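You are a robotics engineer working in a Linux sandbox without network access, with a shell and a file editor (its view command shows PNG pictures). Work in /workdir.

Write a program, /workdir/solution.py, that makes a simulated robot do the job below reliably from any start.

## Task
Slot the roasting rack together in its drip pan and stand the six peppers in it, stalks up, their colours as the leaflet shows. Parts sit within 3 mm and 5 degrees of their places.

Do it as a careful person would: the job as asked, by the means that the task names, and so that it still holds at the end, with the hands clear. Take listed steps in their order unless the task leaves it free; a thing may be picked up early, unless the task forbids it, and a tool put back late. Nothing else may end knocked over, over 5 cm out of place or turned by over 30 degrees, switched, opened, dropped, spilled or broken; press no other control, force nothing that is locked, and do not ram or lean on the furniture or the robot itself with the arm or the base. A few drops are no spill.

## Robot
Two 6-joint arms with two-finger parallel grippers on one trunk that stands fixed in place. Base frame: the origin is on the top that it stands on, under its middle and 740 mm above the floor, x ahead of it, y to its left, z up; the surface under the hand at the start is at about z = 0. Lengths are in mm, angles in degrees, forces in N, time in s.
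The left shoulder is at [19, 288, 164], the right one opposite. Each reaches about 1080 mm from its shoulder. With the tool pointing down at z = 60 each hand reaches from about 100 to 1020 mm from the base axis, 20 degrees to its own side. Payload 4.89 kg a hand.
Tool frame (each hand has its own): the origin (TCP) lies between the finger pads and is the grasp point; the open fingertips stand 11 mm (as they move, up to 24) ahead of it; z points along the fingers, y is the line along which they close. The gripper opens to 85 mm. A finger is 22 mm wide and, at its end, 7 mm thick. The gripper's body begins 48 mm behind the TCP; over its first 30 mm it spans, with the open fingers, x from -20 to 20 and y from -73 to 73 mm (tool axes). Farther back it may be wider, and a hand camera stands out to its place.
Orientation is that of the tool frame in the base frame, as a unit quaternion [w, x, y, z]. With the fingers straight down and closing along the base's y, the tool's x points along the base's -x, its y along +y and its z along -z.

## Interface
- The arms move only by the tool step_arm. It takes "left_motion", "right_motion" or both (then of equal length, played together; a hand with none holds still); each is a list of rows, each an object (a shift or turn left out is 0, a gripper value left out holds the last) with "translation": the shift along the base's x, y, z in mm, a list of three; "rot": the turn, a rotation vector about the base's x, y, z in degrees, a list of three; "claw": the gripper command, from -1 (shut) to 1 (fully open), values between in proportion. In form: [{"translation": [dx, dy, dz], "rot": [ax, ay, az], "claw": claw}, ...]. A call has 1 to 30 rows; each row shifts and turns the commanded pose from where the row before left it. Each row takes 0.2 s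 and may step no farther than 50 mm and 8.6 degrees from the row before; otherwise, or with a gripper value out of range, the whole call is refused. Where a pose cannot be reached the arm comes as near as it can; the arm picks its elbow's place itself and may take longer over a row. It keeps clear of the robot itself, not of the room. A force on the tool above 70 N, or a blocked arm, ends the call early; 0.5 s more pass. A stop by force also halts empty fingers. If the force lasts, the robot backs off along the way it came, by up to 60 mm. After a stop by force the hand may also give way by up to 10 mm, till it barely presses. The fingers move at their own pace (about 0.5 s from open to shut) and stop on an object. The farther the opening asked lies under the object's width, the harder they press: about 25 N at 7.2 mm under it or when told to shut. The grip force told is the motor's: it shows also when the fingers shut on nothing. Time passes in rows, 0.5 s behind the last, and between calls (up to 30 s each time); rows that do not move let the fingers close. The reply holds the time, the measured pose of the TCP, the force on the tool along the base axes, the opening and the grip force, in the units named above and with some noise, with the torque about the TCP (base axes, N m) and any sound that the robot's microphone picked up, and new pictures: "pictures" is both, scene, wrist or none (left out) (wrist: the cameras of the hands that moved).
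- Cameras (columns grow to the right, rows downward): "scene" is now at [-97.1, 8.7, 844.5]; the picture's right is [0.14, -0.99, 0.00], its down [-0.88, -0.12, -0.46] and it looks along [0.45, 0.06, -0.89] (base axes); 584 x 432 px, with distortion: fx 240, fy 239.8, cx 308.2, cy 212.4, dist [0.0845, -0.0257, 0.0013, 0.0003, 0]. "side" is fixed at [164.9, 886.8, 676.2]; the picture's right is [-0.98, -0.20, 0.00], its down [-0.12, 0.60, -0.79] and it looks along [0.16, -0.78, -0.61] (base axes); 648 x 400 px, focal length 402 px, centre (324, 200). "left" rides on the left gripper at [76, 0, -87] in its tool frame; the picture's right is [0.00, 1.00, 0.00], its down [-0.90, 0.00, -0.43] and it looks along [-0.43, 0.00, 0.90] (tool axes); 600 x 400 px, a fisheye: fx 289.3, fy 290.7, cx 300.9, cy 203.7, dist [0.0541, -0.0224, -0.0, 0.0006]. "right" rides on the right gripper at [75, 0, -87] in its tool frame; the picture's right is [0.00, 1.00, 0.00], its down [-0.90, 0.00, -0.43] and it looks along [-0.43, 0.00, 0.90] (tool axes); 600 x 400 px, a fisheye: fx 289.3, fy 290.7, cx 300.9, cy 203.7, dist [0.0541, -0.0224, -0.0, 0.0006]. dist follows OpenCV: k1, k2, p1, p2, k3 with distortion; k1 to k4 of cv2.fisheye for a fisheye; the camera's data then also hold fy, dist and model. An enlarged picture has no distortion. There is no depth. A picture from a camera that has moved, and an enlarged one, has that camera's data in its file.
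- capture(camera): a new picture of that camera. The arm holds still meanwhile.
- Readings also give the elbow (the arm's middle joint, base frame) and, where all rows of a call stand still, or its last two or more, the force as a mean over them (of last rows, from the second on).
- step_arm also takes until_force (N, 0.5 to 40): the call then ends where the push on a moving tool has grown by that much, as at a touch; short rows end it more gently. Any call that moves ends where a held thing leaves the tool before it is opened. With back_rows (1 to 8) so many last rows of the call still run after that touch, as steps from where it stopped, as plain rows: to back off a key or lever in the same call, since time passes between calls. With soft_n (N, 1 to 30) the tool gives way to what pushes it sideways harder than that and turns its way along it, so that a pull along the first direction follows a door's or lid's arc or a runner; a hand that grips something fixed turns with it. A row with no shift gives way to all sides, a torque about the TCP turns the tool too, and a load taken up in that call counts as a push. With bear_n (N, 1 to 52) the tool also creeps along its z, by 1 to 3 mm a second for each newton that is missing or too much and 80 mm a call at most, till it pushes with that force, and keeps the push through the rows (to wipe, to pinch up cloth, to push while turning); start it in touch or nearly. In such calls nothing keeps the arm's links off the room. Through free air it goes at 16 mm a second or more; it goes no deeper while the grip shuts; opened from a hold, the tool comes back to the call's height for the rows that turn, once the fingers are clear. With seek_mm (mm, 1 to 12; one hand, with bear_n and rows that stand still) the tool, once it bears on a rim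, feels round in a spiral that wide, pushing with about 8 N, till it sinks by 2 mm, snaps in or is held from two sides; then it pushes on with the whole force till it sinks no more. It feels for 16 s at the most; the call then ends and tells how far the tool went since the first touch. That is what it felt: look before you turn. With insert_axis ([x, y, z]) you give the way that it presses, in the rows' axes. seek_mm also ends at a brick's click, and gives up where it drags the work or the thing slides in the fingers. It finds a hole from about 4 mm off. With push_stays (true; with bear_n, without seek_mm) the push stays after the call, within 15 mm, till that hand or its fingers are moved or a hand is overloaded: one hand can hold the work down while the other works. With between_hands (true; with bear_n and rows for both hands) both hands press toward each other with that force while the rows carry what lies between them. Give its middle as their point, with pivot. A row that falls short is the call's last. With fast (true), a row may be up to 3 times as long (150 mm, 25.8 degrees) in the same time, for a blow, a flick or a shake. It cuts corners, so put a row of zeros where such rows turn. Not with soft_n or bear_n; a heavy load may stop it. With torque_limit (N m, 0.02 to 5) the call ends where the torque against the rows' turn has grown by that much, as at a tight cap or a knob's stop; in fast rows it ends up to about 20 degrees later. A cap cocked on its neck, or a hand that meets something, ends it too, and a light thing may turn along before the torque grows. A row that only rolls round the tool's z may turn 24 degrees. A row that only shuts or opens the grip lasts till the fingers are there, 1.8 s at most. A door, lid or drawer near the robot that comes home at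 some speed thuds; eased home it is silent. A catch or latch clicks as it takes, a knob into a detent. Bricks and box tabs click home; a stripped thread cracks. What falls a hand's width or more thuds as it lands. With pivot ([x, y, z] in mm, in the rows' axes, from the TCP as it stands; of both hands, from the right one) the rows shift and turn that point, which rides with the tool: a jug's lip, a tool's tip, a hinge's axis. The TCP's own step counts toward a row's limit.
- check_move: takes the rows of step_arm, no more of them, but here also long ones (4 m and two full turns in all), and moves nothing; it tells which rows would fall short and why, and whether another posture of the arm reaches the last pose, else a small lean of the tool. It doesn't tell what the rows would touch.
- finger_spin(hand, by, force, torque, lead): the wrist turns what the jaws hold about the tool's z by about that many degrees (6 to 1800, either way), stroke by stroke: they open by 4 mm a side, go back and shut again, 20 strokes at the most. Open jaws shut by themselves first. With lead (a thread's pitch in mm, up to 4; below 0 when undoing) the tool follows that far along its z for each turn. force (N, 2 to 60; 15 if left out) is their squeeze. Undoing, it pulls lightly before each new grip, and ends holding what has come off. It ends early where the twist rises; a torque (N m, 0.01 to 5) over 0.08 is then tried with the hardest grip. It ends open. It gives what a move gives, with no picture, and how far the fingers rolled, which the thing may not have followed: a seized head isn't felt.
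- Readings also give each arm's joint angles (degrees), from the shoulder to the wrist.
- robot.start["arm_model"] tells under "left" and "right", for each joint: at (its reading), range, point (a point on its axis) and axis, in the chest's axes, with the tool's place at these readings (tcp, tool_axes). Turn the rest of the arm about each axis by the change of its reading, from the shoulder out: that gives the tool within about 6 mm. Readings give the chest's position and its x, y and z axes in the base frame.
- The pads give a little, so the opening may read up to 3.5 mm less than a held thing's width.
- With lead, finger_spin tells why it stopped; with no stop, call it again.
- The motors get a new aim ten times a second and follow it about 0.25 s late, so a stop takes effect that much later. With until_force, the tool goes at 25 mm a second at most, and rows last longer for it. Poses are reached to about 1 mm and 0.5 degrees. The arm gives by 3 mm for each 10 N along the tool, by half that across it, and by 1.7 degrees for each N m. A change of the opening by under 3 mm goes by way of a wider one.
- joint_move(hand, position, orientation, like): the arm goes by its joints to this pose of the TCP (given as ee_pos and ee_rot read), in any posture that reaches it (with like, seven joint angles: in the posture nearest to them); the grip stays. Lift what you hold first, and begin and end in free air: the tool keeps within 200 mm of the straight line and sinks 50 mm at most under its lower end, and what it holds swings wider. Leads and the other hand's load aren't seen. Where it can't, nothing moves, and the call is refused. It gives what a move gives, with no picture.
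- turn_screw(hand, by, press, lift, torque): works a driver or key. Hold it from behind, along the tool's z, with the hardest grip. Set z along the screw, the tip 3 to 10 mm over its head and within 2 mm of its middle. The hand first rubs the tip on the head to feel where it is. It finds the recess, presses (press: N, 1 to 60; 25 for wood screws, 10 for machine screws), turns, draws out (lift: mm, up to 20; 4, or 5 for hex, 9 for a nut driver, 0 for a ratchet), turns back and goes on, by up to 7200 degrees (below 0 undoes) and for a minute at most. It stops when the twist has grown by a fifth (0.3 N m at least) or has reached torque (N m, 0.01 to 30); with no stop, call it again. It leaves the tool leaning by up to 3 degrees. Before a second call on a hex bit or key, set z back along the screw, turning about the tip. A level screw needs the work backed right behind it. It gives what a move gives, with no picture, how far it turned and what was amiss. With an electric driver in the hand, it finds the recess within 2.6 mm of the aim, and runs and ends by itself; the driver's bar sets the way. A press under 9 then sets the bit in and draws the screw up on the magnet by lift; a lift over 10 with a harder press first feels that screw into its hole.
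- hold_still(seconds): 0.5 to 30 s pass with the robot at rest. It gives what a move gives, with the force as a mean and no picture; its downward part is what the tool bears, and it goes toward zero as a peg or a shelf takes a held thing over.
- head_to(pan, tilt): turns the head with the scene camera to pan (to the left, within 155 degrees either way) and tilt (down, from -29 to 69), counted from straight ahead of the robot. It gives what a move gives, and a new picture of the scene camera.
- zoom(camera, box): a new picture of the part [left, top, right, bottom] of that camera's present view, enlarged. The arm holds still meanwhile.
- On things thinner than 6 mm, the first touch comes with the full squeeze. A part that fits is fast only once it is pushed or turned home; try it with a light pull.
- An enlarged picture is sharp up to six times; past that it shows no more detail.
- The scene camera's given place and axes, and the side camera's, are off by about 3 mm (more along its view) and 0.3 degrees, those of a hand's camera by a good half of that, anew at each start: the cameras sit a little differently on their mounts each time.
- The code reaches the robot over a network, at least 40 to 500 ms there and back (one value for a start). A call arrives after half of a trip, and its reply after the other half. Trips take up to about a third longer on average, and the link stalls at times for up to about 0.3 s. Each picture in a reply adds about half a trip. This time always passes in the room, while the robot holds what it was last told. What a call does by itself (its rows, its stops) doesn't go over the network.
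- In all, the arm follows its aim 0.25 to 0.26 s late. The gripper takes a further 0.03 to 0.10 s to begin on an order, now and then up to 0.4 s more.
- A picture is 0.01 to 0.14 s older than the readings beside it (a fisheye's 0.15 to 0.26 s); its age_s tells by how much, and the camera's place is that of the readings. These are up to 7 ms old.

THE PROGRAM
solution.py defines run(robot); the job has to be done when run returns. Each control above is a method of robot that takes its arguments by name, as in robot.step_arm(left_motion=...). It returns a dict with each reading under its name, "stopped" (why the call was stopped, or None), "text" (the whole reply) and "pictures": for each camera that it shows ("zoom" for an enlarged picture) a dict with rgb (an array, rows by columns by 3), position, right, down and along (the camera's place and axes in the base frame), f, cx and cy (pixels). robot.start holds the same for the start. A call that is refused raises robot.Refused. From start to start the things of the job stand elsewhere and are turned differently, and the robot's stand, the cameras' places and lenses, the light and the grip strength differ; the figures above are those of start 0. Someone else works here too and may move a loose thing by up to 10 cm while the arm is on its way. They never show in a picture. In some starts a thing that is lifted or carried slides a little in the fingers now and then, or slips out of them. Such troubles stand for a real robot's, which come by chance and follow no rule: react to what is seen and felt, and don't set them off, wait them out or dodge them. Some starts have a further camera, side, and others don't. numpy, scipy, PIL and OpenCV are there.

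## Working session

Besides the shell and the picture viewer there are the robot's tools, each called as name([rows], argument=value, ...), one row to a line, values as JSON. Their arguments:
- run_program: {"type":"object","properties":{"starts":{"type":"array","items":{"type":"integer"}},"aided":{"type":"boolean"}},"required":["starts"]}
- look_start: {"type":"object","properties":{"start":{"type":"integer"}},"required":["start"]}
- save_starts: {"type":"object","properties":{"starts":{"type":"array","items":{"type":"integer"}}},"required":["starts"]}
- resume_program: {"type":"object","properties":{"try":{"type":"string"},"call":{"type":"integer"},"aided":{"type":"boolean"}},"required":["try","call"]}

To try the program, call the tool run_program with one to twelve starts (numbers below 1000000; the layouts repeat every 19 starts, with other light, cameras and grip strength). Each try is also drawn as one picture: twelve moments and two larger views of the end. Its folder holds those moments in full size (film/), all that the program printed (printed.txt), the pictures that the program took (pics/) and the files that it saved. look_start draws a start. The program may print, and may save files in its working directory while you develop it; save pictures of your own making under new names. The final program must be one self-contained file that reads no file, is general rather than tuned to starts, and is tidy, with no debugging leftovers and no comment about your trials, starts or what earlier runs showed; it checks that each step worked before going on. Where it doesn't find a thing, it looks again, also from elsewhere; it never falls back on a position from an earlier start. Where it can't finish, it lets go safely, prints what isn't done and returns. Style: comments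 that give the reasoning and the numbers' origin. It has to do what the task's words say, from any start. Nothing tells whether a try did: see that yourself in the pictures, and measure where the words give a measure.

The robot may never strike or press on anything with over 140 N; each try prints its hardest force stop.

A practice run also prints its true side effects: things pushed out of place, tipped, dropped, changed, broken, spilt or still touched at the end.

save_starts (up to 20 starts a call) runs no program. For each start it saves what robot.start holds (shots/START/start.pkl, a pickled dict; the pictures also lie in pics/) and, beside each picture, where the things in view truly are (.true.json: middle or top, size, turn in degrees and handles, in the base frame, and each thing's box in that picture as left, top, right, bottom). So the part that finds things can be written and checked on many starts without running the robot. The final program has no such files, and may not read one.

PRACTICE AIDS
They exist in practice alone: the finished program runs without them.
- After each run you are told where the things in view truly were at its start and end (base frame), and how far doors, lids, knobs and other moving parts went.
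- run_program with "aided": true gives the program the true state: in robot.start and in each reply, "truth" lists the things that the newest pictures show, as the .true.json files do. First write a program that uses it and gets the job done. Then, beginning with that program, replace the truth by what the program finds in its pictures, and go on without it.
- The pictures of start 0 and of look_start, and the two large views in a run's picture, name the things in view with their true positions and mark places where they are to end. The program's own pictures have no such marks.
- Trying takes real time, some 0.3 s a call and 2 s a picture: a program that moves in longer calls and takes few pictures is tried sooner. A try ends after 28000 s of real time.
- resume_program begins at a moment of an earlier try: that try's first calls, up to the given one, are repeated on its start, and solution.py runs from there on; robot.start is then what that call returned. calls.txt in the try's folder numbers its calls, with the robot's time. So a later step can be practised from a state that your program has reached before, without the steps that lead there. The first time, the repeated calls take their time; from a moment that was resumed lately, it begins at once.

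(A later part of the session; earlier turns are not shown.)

```bash
cd /workdir; cat src/30_hand.py src/40_parts.py
```

```text
# --------------------------------------------------------------------------------------------
# Moving one hand
# --------------------------------------------------------------------------------------------

class Setback(Exception):
    """A step did not work out; the caller looks again and tries anew."""


class NoWay(Setback):
    """No clear way was found for an arm, which has not moved."""


NO_LOAD = np.zeros((0, 4))
APPROACH = 50.0  # the straight way in to a grasp, and out again
LIFT = 55.0  # takes a part out of its holder, or a pepper's tip out of its hole
LOW_LIFT = 24.0  # leaves a rail 12 mm over its holders and 14 mm under a housing
LONGEST_ROW = 48.0, 8.4  # just under the 50 mm and 8.6 degrees that step_arm takes


def rows_through(poses):
    steps = [difference(a, b) for a, b in zip(poses, poses[1:])]
    return [{"translation": step.tolist(), "rot": spin.tolist()} for step, spin in steps]


class Hand:
    def __init__(self, robot, side):
        self.robot, self.side = robot, side
        self.other = None
        self.part, self.grip = None, None  # what it holds, and the tool's pose in that thing's frame
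        self.parked = PARKED  # the joint angles at which it waits
        self.mount = None  # from the camera's stated pose to its true one, once that is measured
        self.note(robot.start)
        self.aim = self.pose  # the commanded pose, from which the rows of the next call count

    def note(self, reply):
        w, x, y, z = reply[self.side + "_ee_rot"]
        self.pose = shift(*reply[self.side + "_ee_pos"])
        self.pose[:3, :3] = Rotation.from_quat([x, y, z, w]).as_matrix()
        self.joints = np.delete(np.array(reply[self.side + "_joint angles"], float), 2)
        self.opening = float(np.clip(reply[self.side + "_width"], 0, FULL_OPENING))
        if self.part:
            self.part.pose = self.pose @ inverse(self.grip)

    @property
    def load(self):
        return carried(inverse(self.grip), self.part.balls) if self.part else NO_LOAD

    @property
    def loose(self):
        """The opening that lets go of what it holds, with little room taken."""
        return min(max(self.opening + 7.5, 24.0), FULL_OPENING)

    def feels_part(self):
        """Whether something keeps the fingers from closing as far as they were told to."""
        return self.opening > SQUEEZE[self.part.kind] + 1.5

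    def is_off(self, goal):
        distance, angle = apart(self.pose, goal)
        return distance > 8 or angle > 4

    def play(self, poses, opening=None, **options):
        """Moves through the poses, one to a row. Returns whether a touch ended it early."""
        for first in range(0, len(poses), 30):
            some = poses[first:first + 30]
            rows = rows_through([self.aim] + some)
            if opening is not None:
                rows[0]["claw"] = float(np.clip(2 * opening / FULL_OPENING - 1, -1, 1))
            try:
                reply = self.robot.step_arm(**{self.side + "_motion": rows}, **options)
            except self.robot.Refused as refusal:
                raise Setback(f"a move of the {self.side} hand was refused: {refusal}") from refusal
            self.note(reply)
            self.other.note(reply)
            stopped = reply["stopped"]
            if not stopped and self.is_off(some[-1]):  # a second reading tells a jolt from a block
                self.note(self.robot.hold_still(seconds=0.5))
                stopped = "it fell short" if self.is_off(some[-1]) else None
            self.aim = self.pose if stopped else some[-1]
            for hand in (self, self.other):
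                if hand.part and not hand.feels_part():
                    raise Setback(f"the {hand.part.name} has slipped out of the {hand.side} hand")
            if stopped and "until_force" in options and reply["stopped"]:
                return True
            if stopped:
                raise Setback(f"the {self.side} hand was stopped: {stopped}")
        return False

    def rest(self):
        """A picture is up to 0.26 s old and the arm lags as much, so it has to stand first."""
        self.play([self.aim] * 2)

    def set_opening(self, opening):
        self.play([self.aim] * 4, opening)

    def go(self, goal, step=15.0):
        """A straight move through free air."""
        self.play(line(self.aim, goal, step, step / 5) + [goal])

    def feel(self, goal, force, step):
        """A straight move that ends at a touch; returns whether it did.

        The stop comes 0.3 s late and the arm gives 0.3 mm a newton, so that each mm of a row's
        step adds some 5 N. Below 4 N the readings' noise passes for a touch."""
        return self.play(line(self.aim, goal, step, step), until_force=force)

    def creep(self, way, goal, distances):
        """Feels its way through way(goal, distance), taking out its error; returns whether it touched.

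        Friction leaves the hand up to 1.5 mm off, to a side that depends on how it last moved. So
        the error is measured while it keeps going one way, and not at rest, where it would wind up."""
        self.go(way(goal, distances[0]), 7.0)
        step, spin = np.zeros((2, 3))
        for distance in distances[1:]:
            wanted = way(goal, distance)
            if self.feel(moved(wanted, step, spin), 8.0, 3.0):
                return True
            step, spin = (step, spin) + 0.8 * np.array(difference(self.pose, wanted))
        return False

    def let_go(self):
        """Eases the grip first, so that the part settles between the pads, and then backs off."""
        self.part, openings = None, (self.opening + 5, self.loose)
        for opening in openings:
            self.set_opening(opening)
        self.go(backed(self.aim, APPROACH), 12.0)

    def rise(self, boxes):
        """Backs empty fingers out from among things, and goes up over all that is on the table."""
        if not self.part and self.clearance(self.joints[None], boxes, 12.0, self.opening)[0] < 0:
            ways = [(backed, raised)] * 2
        else:
            ways = []
        lowest = carried(self.aim, np.vstack([gripper_balls(round(self.opening)), self.load]))[:, 2].min()
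        ways += [(raised, backed)] * int(np.ceil((TALLEST + 20 - lowest) / 25))
        for choice in ways:
            goals = [goal for goal in (way(self.aim, 25.0) for way in choice)
                     if self.reaches([goal], [], self.opening, other=self.other.joints) > -4]
            if not goals or self.feel(goals[0], 15.0, 5.0):
                return

    def clearance(self, joints, boxes, margin, opening, load=NO_LOAD, other=None):
        """The room that is left, beyond the margins, at each row of joint angles."""
        poses, capsules = skeleton(self.side, joints)
        others = skeleton(self.other.side, self.other.joints if other is None else other)[1]
        balls = np.vstack([gripper_balls(round(opening)), load])
        room = room_clearance(poses, capsules, balls, boxes)
        if len(load):
            room = np.minimum(room, load_clearance(poses, capsules, others, load))
        # The housing's place is known exactly, and it may have to pass close over the rack.
        return np.min([room - margin, body_clearance(capsules, others), housing_clearance(capsules, boxes)], 0)

    def reaches(self, poses, boxes, opening, load=NO_LOAD, other=None):
        """The least clearance along straight moves through the poses; below 0 it can't be done.

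        The other arm counts as parked, unless its joint angles are given."""
        if np.isnan(solve_all(self.side, poses)).any():
            return -np.inf
        joints = solve_all(self.side, sum((line(a, b, 12.0, 6.0) for a, b in zip(poses, poses[1:])), poses[:1]))
        if not np.all(np.abs(np.diff(joints, axis=0)) < 30):
            return -np.inf
        other = self.other.parked if other is None else other
        return float(self.clearance(joints, boxes, 0.0, opening, load, other).min())

    def way_out(self, tool, boxes, opening, load):
        """The straight steps that lift a load off its place, or None.

        From under the arm's own housing it is drawn out sideways first, just over its holders."""
        if self.reaches([raised(tool, LIFT)], [], opening, load) > 0:
            return [LIFT * UP]
        for reach, bearing in itertools.product((50, 100, 150), range(0, 360, 30)):
            steps = [LOW_LIFT * UP, apply(turn(z=bearing), [reach, 0, 0]), (LIFT - LOW_LIFT) * UP]
            way = [moved(tool, step) for step in np.cumsum(steps, 0)]
            if self.reaches(way[2:], boxes, opening, load) > 12 and self.reaches(way, boxes, opening, load) > 2:
                return steps
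        return None

    def hover(self, low, boxes):
        """The tool's pose raised, as far as the arm can, till the load has room to swing."""
        pose = low
        while swing_clearance(pose[None], self.load, boxes)[0] < 2:
            if self.reaches([raised(pose, 10.0)], boxes, self.opening, self.load) < 8:
                break
            pose = raised(pose, 10.0)
        return pose

    def is_allowed(self, poses):
        """Whether the robot's own check finds that it would not fall short on this way."""
        rows = rows_through([self.aim] + poses[::-1 - len(poses) // 30][::-1])
        with contextlib.suppress(self.robot.Refused):  # too long a way to be checked
            return "fall short" not in self.robot.check_move(**{self.side + "_motion": rows})["text"]
        return True

    def paced(self, path, goal):
        """Rows' poses along a path of joint angles; with a load, slower and with gentle ends."""
        fine = np.vstack([joint_steps(a, b, 0.5) for a, b in zip(path, path[1:])])
        pace = 0.6 if self.part else 1.0
        poses, last = [], self.aim
        for pose in skeleton(self.side, fine)[0]:
            step = pose[:3, 3] - last[:3, 3]
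            angle = np.degrees(np.arccos(np.clip((np.sum(pose[:3, :3] * last[:3, :3]) - 1) / 2, -1, 1)))
            ease = min(1.0, 0.4 + 0.3 * len(poses), 0.4 + np.linalg.norm(goal[:3, 3] - pose[:3, 3]) / 80)
            if max(np.linalg.norm(step) / 38, angle / 7) >= pace * ease:
                poses += line(last, pose, *LONGEST_ROW)
                last = pose
        return poses + line(last, goal, *LONGEST_ROW)

    def travel(self, goal, boxes, opening=None):
        """Goes to this pose on a way that keeps 20 mm off everything, or 12 where that is all there is."""
        joints, load = solve_all(self.side, [goal])[0], self.load
        opening = self.opening if opening is None else opening
        # Near things the fingers stay as they are; they change where there is room for it.
        roomy = self.clearance(self.joints[None], boxes, 5.0, max(self.opening, opening))[0] > 0
        on_way = self.opening if self.part or (opening > self.opening and not roomy) else opening

        def room(spare, may_swing, angles):
            plain = self.clearance(angles, boxes, 12.0, on_way, load) - spare
            if not may_swing:
                return plain[:, None]
            return np.column_stack([plain, swing_clearance(skeleton(self.side, angles)[0], load, boxes)])

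        # The widest margin comes last: it is for when the robot's own check objects to the others.
        demands = [(8.0, True)] * bool(self.part) + [(8.0, False), (0.0, False), (25.0, False)]
        for demand in demands * int(np.isfinite(joints).all()):
            path = find_path(self.joints, joints, functools.partial(room, *demand))
            if path and self.is_allowed(poses := self.paced(path, goal)):
                break
        else:
            raise NoWay(f"there is no clear way for the {self.side} arm")
        self.play(poses + [goal] * 3, None if self.part else on_way)
        if not self.part and abs(self.opening - opening) > 2:
            self.set_opening(opening)


# --------------------------------------------------------------------------------------------
# The parts, as measured in enlarged hand-camera pictures. Each has its origin in the middle of
# its underside, x along its length and z up; a pepper has it at its tip, with z to the stalk.
# --------------------------------------------------------------------------------------------

SHEET = 4.0  # thickness of the ends and rails
PAN_FLOOR, SOCKET_TOP, SOCKET_X = 5.0, 25.0, 95.0
END_SHOULDER, END_HEIGHT, NOTCH_Y = 60.0, 82.0, 54.0
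RAIL_HEIGHT = 32.0
RACK_TOP = PAN_FLOOR + END_SHOULDER  # ends and rails are flush here and carry the plate
PLATE_THICKNESS, FIN_TOP = 3.0, 28.0
HOLES = [(x, y) for y in (32.0, -32.0) for x in (-56.0, 0.0, 56.0)]
HOLE_RADIUS = 14.9
BOARD_TOP = 10.0
COLOURS = ("red", "yellow", "green")
# A pepper's radius along its axis, from the tip to the calyx.
PEPPER_Z = np.array([0.0, 2.0, 5.0, 10.0, 18.0, 26.0, 38.0, 48.0, 58.0, 64.0, 70.0, 74.0, 76.0])
PEPPER_RADIUS = np.array([0.5, 3.5, 5.7, 7.9, 10.0, 11.6, 13.0, 14.2, 15.5, 16.0, 15.3, 13.0, 9.0])
PEPPER_SEAT = 48.5  # where it is as wide as a hole

SOLIDS = {
    "pan": [((-125, 125), (-85, 85), (0, PAN_FLOOR))]
    + [((-125, 125), (s * 80, s * 85), (0, 12.5)) for s in (-1, 1)]
    + [((s * 120, s * 125), (-85, 85), (0, 12.5)) for s in (-1, 1)]
    + [((s * 87.5, s * 102.5), (t * 32, t * 73.5), (0, SOCKET_TOP)) for s in (-1, 1) for t in (-1, 1)],
    "end": [((-68, 68), (-2, 2), (0, END_SHOULDER)), ((-16, 16), (-2, 2), (END_SHOULDER, END_HEIGHT))],
    "rail": [((-110, 110), (-2, 2), (0, RAIL_HEIGHT))],
    "plate": [((-108, 108), (-64, 64), (0, PLATE_THICKNESS)), ((-24, 24), (-3, 3), (0, FIN_TOP))],
    "pepper": [((-9, 9), (-9, 9), (0, 20)), ((-13, 13), (-13, 13), (20, 48)),
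               ((-15, 15), (-15, 15), (48, 76)), ((-4, 4), (-4, 4), (76, 94))],
    "pepper board": [((-135, 135), (-125, 125), (0, BOARD_TOP))]
    + [((-39, 135), (s * 120, s * 125), (0, 17.5)) for s in (-1, 1)]
    + [((x, x + 5), (-125, 125), (0, 17.5)) for x in (-39, 130)]
    + [((x - 9, x + 9), (-50, 50), (0, 24)) for x in (-115, -68)],
    "rack board": [((-125, 125), (-125, 125), (0, BOARD_TOP))]
    + [((-60, 60), (y - 9, y + 9), (0, 22)) for y in (-100, -52)],
    # The leaning sheet with its stand as a flight of steps, and the wall behind it.
    "leaflet": [((-212, 212), (z / 2, 195), (z, z + 45)) for z in range(0, 270, 45)]
    + [((-1500, 1500), (195, 400), (0, 1500))],
}
MIDDLES = {"pan": 5.0, "end": 41.0, "rail": 16.0, "plate": 3.0, "pepper": 47.5}
SHEET_OF_LEAFLET = turn(x=63)  # A3, with x to its right and y to its top

# Where the parts belong, in the pan's frame.
SEATS = {"end": [shift(x, 0, PAN_FLOOR) @ turn(z=90) for x in (-SOCKET_X, SOCKET_X)],
         "rail": [shift(0, y, RACK_TOP - RAIL_HEIGHT) for y in (NOTCH_Y, -NOTCH_Y)],
         "plate": [shift(z=RACK_TOP)],
         "pepper": [shift(*hole, RACK_TOP + PLATE_THICKNESS - PEPPER_SEAT) for hole in HOLES]}
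# The opening asked for when gripping. Steel takes the full 25 N; a pepper, 31.5 mm wide, gets 19.
SQUEEZE = {"end": 0.0, "rail": 0.0, "plate": 0.0, "pepper": 26.0}
# How far above its seat a part can first touch the rack on its way down.
ENTRY = {"end": SOCKET_TOP - PAN_FLOOR, "rail": RAIL_HEIGHT, "plate": END_HEIGHT - END_SHOULDER,
         "pepper": PEPPER_SEAT}
# How far above its seat it is let go. A pepper then still has play in its hole, and rights itself.
DROP = {"end": 0.0, "rail": 0.0, "plate": 0.0, "pepper": 7.0}
HOVER = 30.0  # more than ENTRY, while it is not yet known how far it has slid in the fingers


class Part:
    def __init__(self, kind, colour=None):
        self.kind, self.colour = kind, colour
        self.name = f"{colour} {kind}" if colour else kind
        self.tint = TINTS[colour or kind]
        self.pose = None  # while it is not known where it is
        self.last_seen = None
        self.seat = None  # its pose in the pan's frame, once it sits there
        self.riders = []  # the parts that sit in it

    def move_to(self, pose):
        self.pose = pose
        for rider in self.riders:
            rider.pose = pose @ rider.seat

    def lose(self):
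        self.last_seen = self.pose
        for part in [self] + self.riders:
            part.pose = None

    def boxes(self, pose=None):
        return [box(self.pose if pose is None else pose, *spans) for spans in SOLIDS[self.kind]]

    def middle(self, pose=None):
        return apply(self.pose if pose is None else pose, [0, 0, MIDDLES.get(self.kind, 0.0)])

    def lowest(self, pose=None):
        balls = carried(self.pose if pose is None else pose, self.balls)
        return (balls[:, 2] - balls[:, 3]).min()

    def alike(self, pose):
        """The poses that look the same as this one. A lying pepper's first has its x axis up."""
        if self.kind != "pepper":
            return [pose, pose @ turn(z=180)]
        level = frame(pose[:3, 3], pose[:3, 2], UP if lean(pose) > 30 else [1, 0, 0])
        return [level @ turn(z=roll) for roll in range(0, 360, 20)]

    def nearest(self, wanted, pose=None):
        """The look-alike of the wanted pose that takes the least turning."""
        pose = self.pose if pose is None else pose
        if self.kind == "pepper":
            return frame(wanted[:3, 3], wanted[:3, 2], pose[:3, 0])
        return min(self.alike(wanted), key=lambda same: apart(pose, same)[1])

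    def within(self, wanted, distance, angle, pose=None):
        """Whether its middle is that near to where it is wanted, and it is turned no more."""
        pose = self.pose if pose is None else pose
        return (np.linalg.norm(self.middle(pose) - self.middle(wanted)) <= distance
                and apart(pose, self.nearest(wanted, pose))[1] <= angle)

    def balls(self):
        """The part as balls (x, y, z, radius) in its own frame, for when it is carried."""
        if self.kind == "pepper":
            heights = np.array([6.0, 14.0, 24.0, 36.0, 48.0, 62.0])
            radii = np.interp(heights, PEPPER_Z, PEPPER_RADIUS)
            return np.array([(0, 0, z, r) for z, r in zip(heights, radii)] + [(0, 0, 88, 6)])
        spans = SOLIDS[self.kind][0]
        axes = [np.linspace(low + 1.5, high - 1.5, int(np.ceil((high - low) / 16)) + (high - low > 5))
                for low, high in spans]
        return np.array([(*point, 1.5) for point in itertools.product(*axes)])
```

```bash
cd /workdir; cat src/55_search.py; cat dev/events.py dev/fake.py dev/build.sh dev/sum.sh dev/sub.py; ls runs/027 | head -30; ls runs | tail -5
```

```text
def tint_map(picture, tint, height, boxes):
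    """The picture in one tint, with NaN wherever the level plane at this height is hidden."""
    size = picture.rgb.shape[1::-1]
    coarse = np.stack(np.meshgrid(*(np.arange(2, n, 4) for n in size)), -1)
    open_view = picture.shows(picture.on_plane(coarse.reshape(-1, 2), height), boxes)
    mask = cv2.resize(open_view.reshape(coarse.shape[:2]).astype(np.uint8), size, interpolation=cv2.INTER_NEAREST)
    return np.where(mask, picture.rgb @ np.float32(tint), np.float32(np.nan))


def search(part, rest, pictures, boxes, area, count):
    """Rough poses in which the thing, lying as in rest, would explain edges in the pictures.

    Each trial lays one point of its outline on one edge pixel, which fixes place and heading;
    the rest of the outline then votes. area is a box that the thing's middle has to be in."""
    random = np.random.default_rng(0)
    points, _, out, tinted = contour(part.kind, rest, part.middle(rest) + 3000 * UP)
    points = points - part.middle(rest) * [1, 1, 0]
    choice = random.permutation(np.flatnonzero(tinted & (np.abs(out[:, 2]) < 0.9)))[:72]
    # Places in the plane are complex numbers here, so that a turn is a product.
    outline, heights = points[choice, :2] @ [1, 1j], points[choice, 2]
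    out = unit(out[choice, :2]) @ [1, 1j]
    maps = [tint_map(picture, part.tint, heights.min(), boxes) for picture in pictures]

    def votes(places, turns, some):
        total = np.zeros(len(places))
        for picture, image in zip(pictures, maps):
            sides = places[:, None, None] + turns[:, None, None] * (outline[some] + out[some] * [[-2.0], [3.5]])
            sides = np.stack([sides.real, sides.imag, np.broadcast_to(heights[some], sides.shape)], -1)
            values = sample(image[..., None], np.clip(picture.project(sides), 0, 2000))[..., 0]
            contrast = np.nan_to_num(values[:, 0] - values[:, 1])
            total += (contrast / np.hypot(contrast, 15.0)).mean(1)
        return total * (box_distance(np.stack([places.real, places.imag, 0 * total], 1), [area]) <= 0)

    places, turns = [], []
    for picture, image in zip(pictures, maps):
        slope = np.stack(np.gradient(ndimage.gaussian_filter(image, 1.2))[::-1], -1)
        steep = np.nan_to_num(np.linalg.norm(slope, axis=2))
        rows, columns = np.nonzero((steep > 2.5) & (steep > 0.8 * ndimage.maximum_filter(steep, 3)))
        pixels = np.stack([columns, rows], 1)
        pixels = pixels[box_distance(picture.on_plane(pixels, heights.mean()) * [1, 1, 0], [area]) < np.abs(outline).max()]
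        if not len(pixels):
            continue
        pixels = pixels[random.integers(len(pixels), size=24000 // len(pictures))]
        which = random.integers(len(outline), size=len(pixels))
        along = unit(slope[pixels[:, 1], pixels[:, 0]]) @ [[0, 1], [-1, 0]]
        here, there = (picture.on_plane(p, heights[which])[:, :2] @ [1, 1j] for p in (pixels, pixels + along))
        turns.append(np.exp(1j * np.angle(-1j * (there - here) / out[which])))
        places.append(here - turns[-1] * outline[which])
    if not places:
        return []
    places, turns = np.concatenate(places), np.concatenate(turns)
    best = np.argsort(-votes(places, turns, slice(18)))[:500]
    places, turns = places[best], turns[best]
    score = votes(places, turns, slice(None))
    # The better ones climb: small random steps are kept where they win votes.
    for step in np.geomspace(6.0, 1.2, 14):
        best = np.argsort(-score)[:max(120, len(score) * 2 // 3)]
        places, turns, score = places[best], turns[best], score[best]
        noise = random.normal(size=(3, len(best))) * step * (random.uniform(size=(3, len(best))) < 0.5)
        new = places + turns * (noise[0] + 1j * noise[1]), turns * np.exp(1j * noise[2] / np.abs(outline).max())
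        gain = np.maximum(votes(*new, slice(None)) - score, 0)
        places, turns, score = np.where(gain, new[0], places), np.where(gain, new[1], turns), score + gain
    found = []
    while len(found) < count and score.max() > 0.15:
        k = score.argmax()
        found.append(shift(places[k].real, places[k].imag) @ turn(z=np.angle(turns[k], deg=True))
                     @ shift(*-part.middle(rest)[:2]) @ rest)
        same_way = np.abs(np.angle((turns / turns[k]) ** (1 if part.colour else 2))) < 0.8
        score[(np.abs(places - places[k]) < 25) & same_way] = 0
    return found


def colour_of(rgb):
    """The name of a pepper's colour, by hue; wood lies between red and yellow."""
    hue, saturation, _ = cv2.cvtColor(np.float32(rgb).reshape(1, 1, 3), cv2.COLOR_RGB2HSV).ravel()
    if saturation < 0.3:
        return None
    if hue < 17 or hue > 335:
        return "red"
    if 36 < hue < 62 and saturation > 0.6:
        return "yellow"
    return "green" if 68 < hue < 170 else None


def has_its_colour(part, pose, pictures, boxes):
    points = apply(pose, [(0, 0, z) for z in range(30, 70, 5)]) + 8 * UP
    if lean(pose) < 45:  # of a standing pepper only the shoulders show
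        points = apply(pose, [(13 * np.cos(a), 13 * np.sin(a), 73) for a in RING[::6]])
    names = [colour_of(rgb) for picture in pictures
             for rgb in sample(picture.rgb, picture.project(points))[picture.shows(points, boxes)]]
    return names.count(part.colour) > 0.4 * len(names)


def read_colours(picture, leaflet):
    """The colours in the leaflet's view from above, in the order of HOLES, or None.

    That view fills the sheet's lower right corner, at 0.56 of the true size. A pepper shows there
    as a ring of its colour round the calyx; the six rings are laid where they are most vivid."""
    def printed(x, y):
        points = apply(leaflet.pose @ SHEET_OF_LEAFLET, np.stack([x, y, 0 * x], -1))
        return sample(picture.rgb, picture.project(points))

    paper = np.percentile(printed(*np.mgrid[55.0:205:2, 5.0:115:2]).reshape(-1, 3), 92, axis=0)
    rings = 0.56 * (np.array(HOLES) @ [1, 1j])[:, None] + 7.0 * np.exp(1j * RING[::3])
    rings = (np.mgrid[110:139, 50:79].T.reshape(-1, 2) @ [1, 1j])[:, None, None] + rings
    tones = printed(rings.real, rings.imag) * 200 / paper
    best = np.sqrt(np.ptp(tones, axis=3)).sum((1, 2)).argmax()
    colours = [colour_of(np.median(ring, 0)) for ring in tones[best]]
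    return colours if all(colours.count(name) == 2 for name in COLOURS) else None

# ---- practice only: staged mishaps, to exercise the recovery
D.limit=2200; D.setbacks=-25; D.rng=None; D.plan={}; D.drop=None; D.step=-1; D.seat=None
def _stage(job,name,seat):
    s=job.shop
    if D.rng is None:
        D.rng=np.random.default_rng(int(abs(s.pan.pose[0,3])*1e4)); r=D.rng
        steps=list(r.choice(5,2,replace=False))+list(5+r.choice(6,2,replace=False))
        D.plan={int(k):str(r.choice(KINDS)) for k in steps}; print('PLAN',D.plan)
    k=len(s.pan.riders); ev=D.plan.pop(k,None); r=D.rng
    if not ev: return
    a=r.uniform(0,2*np.pi); d=r.uniform(30,90)*np.array([np.cos(a),np.sin(a),0])
    if ev=='drop': D.drop=r.uniform(0,1.15)
    elif ev=='pan': D.pan=(d,r.uniform(-12,12))
    elif ev=='part': D.part=(d,r.uniform(-25,25))
    print('EVENT',ev,name,d,D.drop)
D.pan=D.part=None
KINDS=['drop','drop','drop','pan','part']
wrap(Job,'advance',None,_stage)
def _moved_pan(job,hand,seat,wanted):
    pan=job.shop.pan; d,y=D.pan; D.pan=None; M=shift(*d)@about(pan.pose[:3,3],turn(z=y)); old=pan.pose; pan.move_to(M@pan.pose)
    pl=Planner(job.shop,hand.part,seat).placing(hand,hand.grip,hand.loose)
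    if pl is None: pan.move_to(old); print('EVENT pan skipped'); return wanted
    return pl[1]
_insert=Job.insert
Job.insert=lambda job,hand,seat,wanted:_insert(job,hand,seat,_moved_pan(job,hand,seat,wanted) if D.pan else wanted)
_take=Job.take
def take(job,hand,part,pose,grasp):
    if D.part and not hand.other.part:
        d,y=D.part; D.part=None; M=shift(*d)@about(part.middle(),turn(z=y))
        if np.isfinite(solve_all(hand.side,[backed(M@pose@grasp.pose,APPROACH)])).all(): part.pose=M@part.pose; pose=M@pose
        else: print('EVENT part skipped')
    return _take(job,hand,part,pose,grasp)
Job.take=take
_play=Hand.play
def play(h,poses,opening=None,**k):
    if D.drop is not None and h.part and not h.other.part and len(poses)>7 and sys._getframe(1).f_code.co_name=='travel':
        n=int(min(D.drop,1)*(len(poses)-3))+1; D.drop=None; _play(h,poses[:n]); print('EVENT letting fall at',h.part.middle(),'lean %.0f'%lean(h.part.pose))
        _play(h,[h.aim]*4,h.opening+14); return _play(h,[h.aim]*4,SQUEEZE[h.part.kind])
    return _play(h,poses,opening,**k)
Hand.play=play
# a perfect robot without cameras, started from a logged state
exec(open('/workdir/dev/rp.py').read().split("if __name__")[0])
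class Stop(Exception): pass
class Fake:
    class Refused(Exception): pass
    def __init__(s,aims,widths=(85,85)):
        s.p=dict(zip(('left','right'),aims)); s.w=dict(zip(('left','right'),widths)); s.trace=[]; s.start=s.read(); s.start['pictures']={}
    def read(s):
        r=dict(stopped=None,text='')
        for k,p in s.p.items():
            x,y,z,w=Rotation.from_matrix(p[:3,:3]).as_quat(); r[k+'_ee_rot']=[w,x,y,z]; r[k+'_ee_pos']=p[:3,3].tolist(); r[k+'_width']=s.w[k]
            r[k+'_joint angles']=np.insert(solve_all(k,[p])[0],2,0)
        return r
    def step_arm(s,**k):
        side='left' if 'left_motion' in k else 'right'
        for row in k[side+'_motion']:
            s.p[side]=moved(s.p[side],row['translation'],row['rot']); s.trace.append((side,dict(s.p)))
        return s.read()
    def check_move(s,**k): return s.read()
    def capture(s,**k): raise Stop
    zoom=capture
def job_at(R,call):
    st=[s for s in R.L['states'] if s['call']<=call][-1]
    P=st['parts']; w=[85 if h[1] is None else 31.5 if P[h[1]][1] else 4 for h in st['hands']]
    F=Fake([h[3] for h in st['hands']],w); job=Job(F); s=job.shop
    s.pieces=[Part(k,c) for k,c,*_ in P[4:]]; A=[s.leaflet,s.pan]+s.boards+s.pieces
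    for p,(k,c,pose,last,seat) in zip(A,P):
        p.pose,p.last_seen=pose,last
        if seat is not None: p.seat=SEATS[k][seat]; s.pan.riders.append(p)
    s.colours,s.homes=st['colours'],st['homes']
    for h,(m,i,g,aim) in zip(s.hands,st['hands']): h.mount,h.part,h.grip,h.aim=m,None if i is None else A[i],g,aim
    return job,F
def pairs(P,n=3):
    a,b=[skeleton(k,solve_all(k,[P[k]]))[1][0] for k in('left','right')]
    d=segment_distance(a[:,None],b[None])-LINK_RADII[:,None]-LINK_RADII
    return ' '.join('%s-%s %.0f'%(LINKS[i],LINKS[j],d[i,j]) for i,j in zip(*np.unravel_index(np.argsort(d.ravel())[:n],d.shape)))
#!/bin/bash
# build.sh [run call]  -> solution.py with the logging wrapper (and a saved state to resume from)
cd /workdir; cat src/[0-9]*.py dev/wrap.py > solution.py
if [ -n "$1" ]; then python3 - "$1" "$2" <<'P'
import pickle,sys,glob,base64
L=pickle.load(open(glob.glob(f'/workdir/runs/{sys.argv[1]}*/log.pkl')[0],'rb'))
st=[s for s in L['states'] if s['call']<=int(sys.argv[2])][-1]; print('resume at call',st['call'])
open('/workdir/solution.py','a').write("import base64\nRESUME=pickle.loads(base64.b64decode(%r))\n"%base64.b64encode(pickle.dumps(dict(state=st))))
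P
fi
python3 -c "exec(open('/workdir/solution.py').read())"
#!/bin/bash
# summary of a batch
for d in /workdir/runs/$1_start*; do echo "== $(basename $d) $(tail -1 $d/log.txt)"; grep "Setback\|FINAL\|CRASH\|Error\|SOUND\|STOP\|CHECK\|Not in\|last look\|nowhere" $d/log.txt | sed -E 's/end\[[^]]*\]\/0 |rail\[[^]]*\]\/0 |hole\[[^]]*\]\/0 //g; s/  +/ /g' | cut -c1-${2:-170}; done
def sub(p,a,b):
    s=open(p).read(); assert s.count(a)==1,(p,a,s.count(a)); open(p,'w').write(s.replace(a,b))
G,K,H,T,SH,V,SE,P,S,J,W=['/workdir/src/%s.py'%n for n in '10_geom 20_kin 30_hand 40_parts 45_shapes 50_vision 55_search 60_plan 70_shop 80_job'.split()]+['/workdir/dev/wrap.py']
027_start136
027_start138
027_start139
027_start142
027_start145ls: cannot access 'runs/027': No such file or directory
```

```bash
cd /workdir; cat src/20_kin.py; cat dev/rp.py
```

```text
# --------------------------------------------------------------------------------------------
# The arms: kinematics and clearance. The link lengths and joint ranges are those of
# robot.start["arm_model"]; the left arm is the right one mirrored in y.
# --------------------------------------------------------------------------------------------

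SHOULDER, SHOULDER_OFFSET = np.array([60.0, -420.0, 164.0]), 138.0
UPPER_ARM, FOREARM, WRIST_OFFSET, WRIST_LINK, TOOL_LENGTH = 425.0, 392.0, 134.0, 100.0, 242.0
MIRROR = {"right": np.array([1.0, 1.0, 1.0]), "left": np.array([1.0, -1.0, 1.0])}
# Some degrees inside the real ranges; joint 5 also stays off 0, where the wrist is singular.
JOINT_LOW = np.array([-165.0, -90.0, 14.0, -60.0, 14.0, -170.0])
JOINT_HIGH = np.array([165.0, 105.0, 160.0, 267.0, 164.0, 170.0])
# Folded up over its own base, where an idle arm is out of the other's way and of the head's view.
PARKED = np.array([-12.0, -22.0, 82.0, 60.0, 90.0, 0.0])

CAMERA_IN_TOOL = frame([76.0, 0.0, -87.0], [-0.43, 0.0, 0.903], [0.0, 1.0, 0.0])
FULL_OPENING = 85.0
PAD_MIDDLE = 14.0  # of what the shut fingers hold, along the tool's z
TALLEST = 115.0  # of the things on the table: the filled rack, with its stalks
UNCHARTED = box(np.eye(4), (-50, 900), (-600, 800), (0, TALLEST - 15))  # where a lost thing might be

LINKS = ("base", "shoulder", "upper", "elbow", "fore", "wrist1", "wrist2", "wrist3", "palm",
         "knuckles", "tips", "camera")
LINK_RADII = np.array([60.0, 60.0, 50.0, 55.0, 38.0, 40.0, 40.0, 40.0, 40.0, 22.0, 12.0, 20.0])
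# The upper arm's root is thicker, as measured by touch: this housing hangs down to z = 80.
HOUSING_LENGTH, HOUSING_RADIUS = 60.0, 84.0
# The last four of these links, in the tool frame.
HAND_CAPSULES = np.array([[[0, 0, -142], [0, 0, -95]], [[0, -50, -65], [0, 50, -65]],
                          [[0, -42, 0], [0, 42, 0]], [[82, 0, -98], [30, 0, -130]]], float)
# The head's mast: its clamp at the origin, the bracket and the pole behind it.
MAST = np.array([[[0.0, 0.0, 0.0], [0.0, 0.0, 70.0]], [[20.0, 0.0, 80.0], [-100.0, 0.0, 80.0]],
                 [[-100.0, 0.0, 80.0], [-100.0, 0.0, 850.0]]])
MAST_RADII = np.array([55.0, 40.0, 40.0])
SELF_PAIRS = np.array([(a, b) for a in range(3) for b in range(5, 12)]
                      + [(0, 4), (1, 4), (4, 9), (4, 10), (4, 11)])
# check_move lets these capsules come to about 40 mm of each other, and the controller stops there.
# It lets the two hands come as near as they like, so a smaller margin is kept between them.
SELF_MARGIN, MAST_MARGIN, OTHER_MARGIN, HANDS_MARGIN = 44.0, 36.0, 43.0, 10.0


def skeleton(side, joints):
    """For rows of joint angles: the tool poses, and the ends of one capsule for each of LINKS."""
    q = np.radians(np.atleast_2d(joints)).T[:, :, None]
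    out = np.concatenate([np.cos(q[0]), np.sin(q[0]), 0 * q[0]], 1)
    across = np.cross(UP, out)
    upper = out * np.sin(q[1]) + UP * np.cos(q[1])
    fore = out * np.sin(q[1] + q[2]) + UP * np.cos(q[1] + q[2])
    pitch = q[1] + q[2] - q[3]
    link = out * np.cos(pitch) - UP * np.sin(pitch)
    z = across * np.cos(q[4]) - np.cross(link, across) * np.sin(q[4])
    x = -link * np.cos(q[5]) - np.cross(z, link) * np.sin(q[5])
    y = np.cross(z, x)
    base = SHOULDER + 0 * out
    shoulder = base + SHOULDER_OFFSET * across
    elbow = base + 7 * across + UPPER_ARM * upper
    wrist1 = elbow + FOREARM * fore
    wrist2 = wrist1 + (WRIST_OFFSET - 7) * across
    wrist3 = wrist2 + WRIST_LINK * link
    tcp = wrist3 + TOOL_LENGTH * z
    capsules = np.array([
        (base - 164 * UP, base + 20 * UP), (shoulder - 100 * across, shoulder + 20 * across),
        (shoulder, shoulder + 400 * upper), (elbow + 20 * across, elbow + 140 * across),
        (elbow + 10 * fore, elbow + 390 * fore), (wrist1 - 20 * across, wrist1 + 120 * across),
        (wrist2 - 10 * link, wrist2 + 110 * link), (wrist3 - 20 * z, wrist3 + 100 * z)])
    sign = MIRROR[side]
    poses = np.tile(np.eye(4), (len(tcp), 1, 1))
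    poses[:, :3] = np.stack([x, y * sign[1], z, tcp], 2) * sign[:, None]
    hand = apply_all(poses, HAND_CAPSULES.reshape(-1, 3)).reshape(-1, *HAND_CAPSULES.shape)
    return poses, np.concatenate([capsules.transpose(2, 0, 1, 3) * sign, hand], 1)


def solve_all(side, poses):
    """For each tool pose the joint angles, elbow up and wrist unflipped; NaN where there are none."""
    def dot(a, b):
        return (a * b).sum(1)

    x, _, z, tcp = (np.asarray(poses)[:, :3] * MIRROR[side][:, None]).transpose(2, 0, 1)
    wrist = tcp - TOOL_LENGTH * z - SHOULDER
    radius = np.maximum(np.hypot(wrist[:, 0], wrist[:, 1]), WRIST_OFFSET)
    pan = np.arctan2(wrist[:, 1], wrist[:, 0]) - np.arcsin(WRIST_OFFSET / radius)
    out = np.column_stack([np.cos(pan), np.sin(pan), 0 * pan])
    across = np.column_stack([-np.sin(pan), np.cos(pan), 0 * pan])
    pitch = np.arctan2(-dot(z, out), -z[:, 2])
    link = out * np.cos(pitch)[:, None] - UP * np.sin(pitch)[:, None]
    reach, height = dot(wrist - WRIST_LINK * link, out), wrist[:, 2] - WRIST_LINK * link[:, 2]
    cosine = (reach ** 2 + height ** 2 - UPPER_ARM ** 2 - FOREARM ** 2) / (2 * UPPER_ARM * FOREARM)
    bend = np.arccos(np.clip(cosine, -1, 1))
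    lift = np.arctan2(reach, height) - np.arctan2(FOREARM * np.sin(bend), UPPER_ARM + FOREARM * cosine)
    joints = np.degrees([pan, lift, bend, lift + bend - pitch, np.arccos(np.clip(dot(z, across), -1, 1)),
                         np.arctan2(-dot(x, np.cross(z, link)), -dot(x, link))]).T
    joints[:, 3] = (joints[:, 3] + 76) % 360 - 76
    joints[(radius < WRIST_OFFSET + 15) | ((joints < JOINT_LOW) | (joints > JOINT_HIGH)).any(1)] = np.nan
    return joints


def segment_distance(first, second):
    """The distances between segments, each given by its two ends in the second last axis."""
    u, v = first[..., 1, :] - first[..., 0, :], second[..., 1, :] - second[..., 0, :]
    w = first[..., 0, :] - second[..., 0, :]
    uu, vv, uv = (u * u).sum(-1) + 1e-9, (v * v).sum(-1) + 1e-9, (u * v).sum(-1)
    uw, vw = (u * w).sum(-1), (v * w).sum(-1)
    s = np.clip((uv * vw - vv * uw) / (uu * vv - uv * uv + 1e-6), 0, 1)
    t = np.clip((uv * s + vw) / vv, 0, 1)
    s = np.clip((uv * t - uw) / uu, 0, 1)
    return np.linalg.norm(w + s[..., None] * u - t[..., None] * v, axis=-1)


def finger_pivot(opening):
    """Where a finger hinges on its 57.5 mm link, along the tool's z; its tip is 44.5 mm farther.

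    This gives the stated 11 mm ahead of the TCP when open and 24 mm when shut."""
    return -77.5 + np.sqrt(57.5 ** 2 - (opening / 2 - 5.7) ** 2)


def fingertip(opening):
    return finger_pivot(opening) + 44.5


@functools.cache
def gripper_balls(opening):
    """The gripper at this opening as balls (x, y, z, radius) in the tool frame."""
    gap, pivot = opening / 2, finger_pivot(opening)
    share = 1 - opening / FULL_OPENING
    balls = [(x, gap + 3.7, z, 3.7) for x in (-7.5, 0, 7.5)
             for z in np.linspace(pivot + 8, pivot + 41.5, 7)]
    # The outer linkage runs from the finger's heel over the knuckle to the palm.
    corners = np.array([[gap + 8, pivot + 4], [gap + 25, pivot - 6],
                        [63 - 8 * share, -87 + 23 * share], [31, -84]])
    for a, b in zip(corners, corners[1:]):
        balls += [(x, y, z, 8.0) for x in (-7, 7) for y, z in np.linspace(a, b, 4)]
    balls += [(x, y, z, 6.0) for x in (-14, 0, 14)
              for y, z in np.linspace([gap + 7.5, pivot], [13, -77], 6)]
    balls += [(x, -y, z, r) for x, y, z, r in balls]
    balls += [(x, y, -80, 17.0) for x in (-12, 12) for y in (-24, 0, 24)]
    balls += [(0, 0, -105, 42.0), (0, 0, -135, 40.0), (-42, 0, -113, 26.0), (83, 0, -100, 22.0),
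              (55, 0, -120, 12.0)]
    return np.array(balls, float)


def carried(pose, balls):
    return np.column_stack([apply(pose, balls[:, :3]), balls[:, 3]])


def arm_balls(side, joints, pose, opening):
    """A whole arm as balls in the base frame, for what it hides from the cameras."""
    capsules = skeleton(side, joints)[1][0]
    balls = [(*point, radius) for (a, b), radius in zip(capsules[:8], LINK_RADII + 5)
             for point in np.linspace(a, b, 2 + int(np.linalg.norm(b - a) / 35))]
    return np.vstack([balls, carried(pose, gripper_balls(round(opening)))])


def body_clearance(capsules, other):
    """How far an arm keeps from itself, the mast and the other arm's capsules, less the margins."""
    own = (segment_distance(capsules[:, SELF_PAIRS[:, 0]], capsules[:, SELF_PAIRS[:, 1]])
           - LINK_RADII[SELF_PAIRS].sum(1) - SELF_MARGIN)
    own[:, -1] += 10  # the camera may come nearer to its own forearm
    mast = segment_distance(capsules[:, 1:, None], MAST) - MAST_RADII - MAST_MARGIN
    arm = segment_distance(capsules[:, 1:, None], other[:, None]) - LINK_RADII - OTHER_MARGIN
    arm[:, -4:, -4:] += OTHER_MARGIN - HANDS_MARGIN
    rest = np.minimum(mast.min(2), arm.min(2)) - LINK_RADII[1:]
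    return np.minimum(own.min(1), rest.min(1))


def hands_clearance(first, second):
    """How far two hands at these tool poses keep from each other, less the margin."""
    gaps = segment_distance(apply(first, HAND_CAPSULES)[:, None], apply(second, HAND_CAPSULES))
    return (gaps - LINK_RADII[-4:] - LINK_RADII[-4:, None]).min() - HANDS_MARGIN


def housing(capsules):
    """For each posture's capsules, that of the upper arm's housing."""
    root = capsules[:, 2:3, 0]
    return np.stack([root, root + HOUSING_LENGTH * unit(capsules[:, 2:3, 1] - root)], 2)


def points_along(capsules):
    share = np.linspace(0, 1, 6)[:, None]
    return capsules[:, :, :1] * (1 - share) + capsules[:, :, 1:] * share


def housing_clearance(capsules, boxes):
    """How far the housing keeps from the known things that it cannot pass over."""
    tall = [solid for solid in boxes if top(solid) > SHOULDER[2] - HOUSING_RADIUS - 5 and solid is not UNCHARTED]
    return box_distance(points_along(housing(capsules)), tall).min((1, 2)) - HOUSING_RADIUS


def load_clearance(poses, capsules, other, load):
    """How far a carried thing keeps from the mast, the other arm and its own, less 8 mm."""
    fixed = np.concatenate([MAST, other[0], housing(other)[0]])
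    bodies = np.concatenate([np.broadcast_to(fixed, (len(poses), *fixed.shape)),
                             capsules[:, :5], housing(capsules)], 1)
    radii = np.array([*MAST_RADII, *LINK_RADII, HOUSING_RADIUS, *LINK_RADII[:5], HOUSING_RADIUS])
    axes = (bodies[:, :, 1] - bodies[:, :, 0])[:, None]
    offsets = apply_all(poses, load[:, :3])[:, :, None] - bodies[:, None, :, 0]
    share = np.clip((offsets * axes).sum(3) / (axes * axes).sum(3), 0, 1)
    return (np.linalg.norm(offsets - share[..., None] * axes, axis=3) - radii).min((1, 2)) - 8


def sweep_clearance(points):
    """How far the points keep out of the rings that the turning housings sweep, less 20 mm."""
    off_axis = np.hypot(points[..., 0] - SHOULDER[0], np.abs(points[..., 1]) + SHOULDER[1])
    return off_axis - SHOULDER_OFFSET - HOUSING_RADIUS - 20


def room_clearance(poses, capsules, balls, boxes):
    """How far the hand's balls keep from the table and the boxes.

    From the elbow on the links count as 20 mm thicker, and keep over the cloths that lie about
    (60 mm high). The upper arm is checked here only against what is higher than the rack."""
    points = apply_all(poses, balls[:, :3])
    low, high = points.min((0, 1)) - 90, points.max((0, 1)) + 90
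    near = [(pose, half) for pose, half in boxes
            if np.all(np.abs(pose[:3, 3] - (low + high) / 2)
                      < (high - low) / 2 + np.abs(pose[:3, :3]) @ half)]
    hand = np.minimum(box_distance(points, near), points[..., 2]) - balls[:, 3]
    upper, lower = np.split(points_along(capsules[:, 1:8]), [2], 1)
    tall = [solid for solid in boxes if top(solid) > 55]
    taller = [solid for solid in tall if top(solid) > TALLEST + 3]
    lower = np.minimum(box_distance(lower, tall), lower[..., 2] - 55) - LINK_RADII[3:8, None] - 20
    upper = box_distance(upper, taller) - LINK_RADII[1:3, None]
    return np.min([hand.min(1), lower.min((1, 2)), upper.min((1, 2)), housing_clearance(capsules, taller)], 0)


def swing_clearance(poses, load, boxes):
    """How far a load would keep off things if it pivoted between the pads, less 8 mm.

    A pinched sheet may turn by some 35 degrees, which lowers a rail's end by 65 mm."""
    lever = np.hypot(load[:, 0], load[:, 2] - PAD_MIDDLE)
    far = load[lever >= 0.6 * lever.max(), :3]
    swung = np.vstack([apply(about(PAD_MIDDLE * UP, turn(y=angle)), far) for angle in (-36, -18, 18, 36)])
    points = apply_all(poses, swung)
    return np.minimum(box_distance(points, boxes), points[..., 2]).min(1) - 8


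def joint_steps(start, end, step):
    """Evenly spaced joint angles after start; the big joints swing the hand most, so count more."""
    count = int(np.ceil(np.abs((end - start) * [2, 2, 1.6, 1, 1, 0.7]).max() / step + 1e-6))
    return np.linspace(start, end, count + 1)[1:]


def find_path(start, goal, clearance):
    """Corner points of a clear way through joint space (two random trees that meet), or None.

    clearance gives a row of distances, none of which may fall below 0, for each row of angles.
    Start and goal may be nearer to things than the way between them has to keep."""
    ends = np.array([start, goal])
    slack = np.minimum(clearance(ends) - 2.0, 0.0)

    def free(a, b):
        steps = joint_steps(a, b, 2.5)
        away = np.abs(steps[:, None] - ends).max(2)
        allowed = (slack * np.clip(1.5 - away / 12.0, 0, 1)[..., None]).min(1)
        return all(np.all(clearance(steps[k::4]) >= allowed[k::4]) for k in range(min(4, len(steps))))

    if free(start, goal):
        return [start, goal]
    random = np.random.default_rng(0)
    low = np.maximum(ends.min(0) - [30, 45, 55, 55, 40, 30], JOINT_LOW)
    high = np.minimum(ends.max(0) + [30, 15, 20, 40, 40, 30], JOINT_HIGH)
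    trees = [[[start]], [[goal]]]
    for attempt in range(500):
        grown, other = trees[attempt % 2], trees[1 - attempt % 2]
        aim = random.uniform(low, high)
        branch = min(grown, key=lambda b: np.linalg.norm(b[-1] - aim))
        aim = branch[-1] + (aim - branch[-1]) * min(1.0, random.uniform(15, 70) / np.linalg.norm(aim - branch[-1]))
        if clearance(aim[None]).min() < 0 or not free(branch[-1], aim):
            continue
        grown.append(branch + [aim])
        meet = min(other, key=lambda b: np.linalg.norm(b[-1] - aim))
        if free(aim, meet[-1]):
            path = (grown[-1] + meet[::-1])[::1 - 2 * (attempt % 2)]
            return shorten(path, free, random)
    return None


def shorten(path, free, random):
    """Cuts the corners of a path wherever the straight way is clear."""
    for _ in range(25):
        if len(path) < 3:
            break
        i, j = sorted(random.choice(len(path) - 1, 2, replace=False))
        a, b = (path[k] + (path[k + 1] - path[k]) * random.uniform() for k in (i, j))
        if free(a, b):
            path = path[:i + 1] + [a, b] + path[j + 1:]
    kept = [path[0]]
    for k in range(1, len(path) - 1):
        if not free(kept[-1], path[k + 1]):
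            kept.append(path[k])
    return kept + [path[-1]]
# replay of logged pictures and fits
import pickle,glob,time,sys,json,os
from PIL import Image
sys.path.insert(0,'/workdir/dev')
from mont import mont
for f in sorted(glob.glob('/workdir/src/[0-9]*.py')): exec(compile(open(f).read(),f,'exec'))
np.set_printoptions(precision=2,suppress=True,linewidth=200)
class Run:
    def __init__(s,r):
        s.dir=glob.glob(f'/workdir/runs/{r}')[0]; s.L=pickle.load(open(s.dir+'/log.pkl','rb'))
        fs=sorted((f for f in glob.glob(s.dir+'/pics/*.json') if not f.endswith('.true.json')),key=lambda f:int(os.path.basename(f).split('_')[0]))
        s.files=[f for f in fs if not os.path.basename(f).startswith('000_')]
    def pic(s,i,pose=None,slack=None):
        l=s.L['pics'][i]; off=s.L.get('off',0)
        f=s.files[i+off]; assert l['cam'] in os.path.basename(f),(f,l['cam'],l['call'])
        d=json.load(open(f)); d['rgb']=np.array(Image.open(f[:-4]+'png').convert('RGB'))
        p=Picture(d,l['balls'].astype(float),l['mount']); p.id=i; p.truth=l['truth']; p.file=f
        if pose is not None: p.pose,p.slack=pose,slack
        return p
    def setup(s,n):
        f=s.L['fits'][n]; part=Part(f['kind'],f['colour']); part.pose=f['guess']
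        for k,c,seat in f['riders']:
            q=Part(k,c); q.seat=seat; part.riders.append(q)
        part.move_to(f['guess'])
        return f,part,[s.pic(*a) for a in f['pics']]
    def refit(s,n):
        f,part,pics=s.setup(n); return Fit(part,f['guess'],f['free'],pics,f['boxes'])
def draw(pic,part,pose,boxes=(),scale=1.0,gamma=0.8,crop=True):
    im=np.clip(255*(pic.rgb/255)**gamma,0,255).astype(np.uint8); im=cv2.resize(im,None,fx=scale,fy=scale,interpolation=cv2.INTER_CUBIC)
    p,d,o,t,_=visible_contour(pic,part,pose,boxes)
    if not len(p): return im
    lev,places,w,pix,t=find_edges(pic,part,pose,boxes,2.5)
    m=(w*np.exp(-.5*(places/np.hypot(.5,.6*pix)[:,None])**2)).max(1)/np.where(t,1,.7)
    uv=(pic.project(p)+.5)*scale-.5
    for (u,v),tt,mm in zip(uv,t,m): cv2.circle(im,(int(u*16),int(v*16)),18 if tt else 12,(0,255,0) if mm>.45 else (255,0,0) if tt else (255,0,255),-1,cv2.LINE_AA,4)
    if crop:
        a=np.maximum(uv.min(0)-25,0).astype(int); b=(uv.max(0)+25).astype(int); im=im[a[1]:b[1],a[0]:b[0]]
    return im
def row(ims,h=None):
    h=h or max(i.shape[0] for i in ims)
    return np.hstack([cv2.resize(i,(int(i.shape[1]*h/i.shape[0]),h),interpolation=cv2.INTER_AREA if i.shape[0]>h else cv2.INTER_CUBIC) for i in ims])
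def stack(rows):
    w=max(r.shape[1] for r in rows); return np.vstack([np.pad(r,((0,0),(0,w-r.shape[1]),(0,0))) for r in rows])
def save(im,name='/tmp/o.png'): Image.fromarray(im).save(name)
def showfits(R,ns,h=420,redo=False):
    rows=[]
    for n in ns:
        f,part,pics=R.setup(n); pose=f['pose']; sup=f['support']
        if redo: F=Fit(part,f['guess'],f['free'],pics,f['boxes']); pose=F.pose; sup=F.support
        print(n,f['by'],part.name,'s%.2f -> %.2f'%(f['support'],sup),f['seen'])
        rows.append(row([draw(p,part,pose,f['boxes'],2.0) for p in pics],h))
    save(stack(rows))
if __name__=='__main__':
    showfits(Run(sys.argv[1]),[int(a) for a in sys.argv[2:]],redo=True)
```

```bash
cd /workdir; ls runs/027_start133 runs/027_start133/film | head -40; grep -n "EVENT\|Setback\|FINAL\|nowhere" runs/027_start133/log.txt | cut -c1-200 | head -30; grep -n "EVENT\|Setback\|FINAL\|nowhere" runs/027_start134/log.txt | cut -c1-200 | head -20; grep -n "EVENT\|Setback\|FINAL\|nowhere" runs/027_start138/log.txt | cut -c1-200 | head
```

```text
runs/027_start133:
calls.txt
film
film.png
log.pkl
log.txt
pics
printed.txt
solution.py

runs/027_start133/film:
00_0s.png
01_52s.png
02_162s.png
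03_264s.png
04_537s.png
05_831s.png
06_1138s.png
07_1404s.png
08_1922s.png
09_2372s.png
10_3079s.png
11_3304s.png
64:  373 #203 EVENT drop rail [-17.7  39.6   0.0] 0.10273735489798749
70:  402 #218 EVENT letting fall at [242.8 390.3  96.9] lean 1
71:  406 #220 Setback: the rail has slipped out of the left hand.
90:  570 #292 EVENT part plate [-79.5   9.7   0.0] None
93:  584 #299 Setback: the plate is not where it was.
148:  956 #476 EVENT pan red pepper [-15.8  43.8   0.0] None
155: 1008 #499 Setback: the pan is not where it was.
177: 1210 #590 EVENT drop green pepper [-20.5  59.8   0.0] 0.6957476649100051
183: 1248 #605 EVENT letting fall at [338.0   4.5 152.8] lean 21
184: 1252 #607 Setback: the green pepper has slipped out of the left hand.
190: 1309 #634 Setback: no green pepper lies within reach.
197: 1360 #658 Setback: no green pepper lies within reach.
204: 1418 #683 Setback: no green pepper lies within reach.
211: 1472 #708 Setback: no green pepper lies within reach.
218: 1526 #732 Setback: no green pepper lies within reach.
225: 1584 #757 Setback: no green pepper lies within reach.
232: 1645 #782 Setback: no green pepper lies within reach.
239: 1708 #808 Setback: no green pepper lies within reach.
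246: 1776 #834 Setback: no green pepper lies within reach.
253: 1834 #860 Setback: no green pepper lies within reach.
260: 1900 #886 Setback: no green pepper lies within reach.
267: 1967 #912 Setback: no green pepper lies within reach.
274: 2020 #936 Setback: no green pepper lies within reach.
281: 2077 #961 Setback: no green pepper lies within reach.
288: 2142 #987 Setback: no green pepper lies within reach.
295: 2193 #1011 Setback: no green pepper lies within reach.
302: 2254 #1036 Setback: no green pepper lies within reach.
309: 2312 #1061 Setback: no green pepper lies within reach.
323: 2389 #1099 Setback: no green pepper lies within reach.
330: 2451 #1127 Setback: no green pepper lies within reach.
36:  264 #130 EVENT drop end [14.9 35.6  0.0] 0.32192728993419817
42:  291 #145 EVENT letting fall at [313.0  12.8 118.2] lean 0
43:  294 #147 Setback: the end has slipped out of the left hand.
49:  363 #175 Setback: no end lies within reach.
56:  427 #200 Setback: no end lies within reach.
63:  489 #224 Setback: no end lies within reach.
70:  550 #248 Setback: no end lies within reach.
77:  616 #272 Setback: no end lies within reach.
84:  684 #297 Setback: no end lies within reach.
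91:  747 #321 Setback: no end lies within reach.
98:  818 #346 Setback: no end lies within reach.
105:  886 #371 Setback: no end lies within reach.
112:  947 #395 Setback: no end lies within reach.
119: 1010 #419 Setback: no end lies within reach.
126: 1080 #444 Setback: no end lies within reach.
133: 1152 #469 Setback: no end lies within reach.
140: 1214 #493 Setback: no end lies within reach.
147: 1275 #517 Setback: no end lies within reach.
154: 1340 #541 Setback: no end lies within reach.
161: 1403 #565 Setback: no end lies within reach.
60:  398 #201 EVENT drop rail [ 1.7 75.8  0.0] 0.44948822316286124
66:  446 #218 EVENT letting fall at [370.8 398.1 129.0] lean 7
67:  449 #220 Setback: the rail has slipped out of the left hand.
79:  866 #420 One rail is nowhere to be seen.
80:  866 #420 Setback: no rail lies within reach.
81:  866 #420 Setback: no rail lies within reach.
82:  866 #420 Setback: no rail lies within reach.
83:  866 #420 Setback: no rail lies within reach.
84:  866 #420 Setback: no rail lies within reach.
85:  866 #420 Setback: no rail lies within reach.
```

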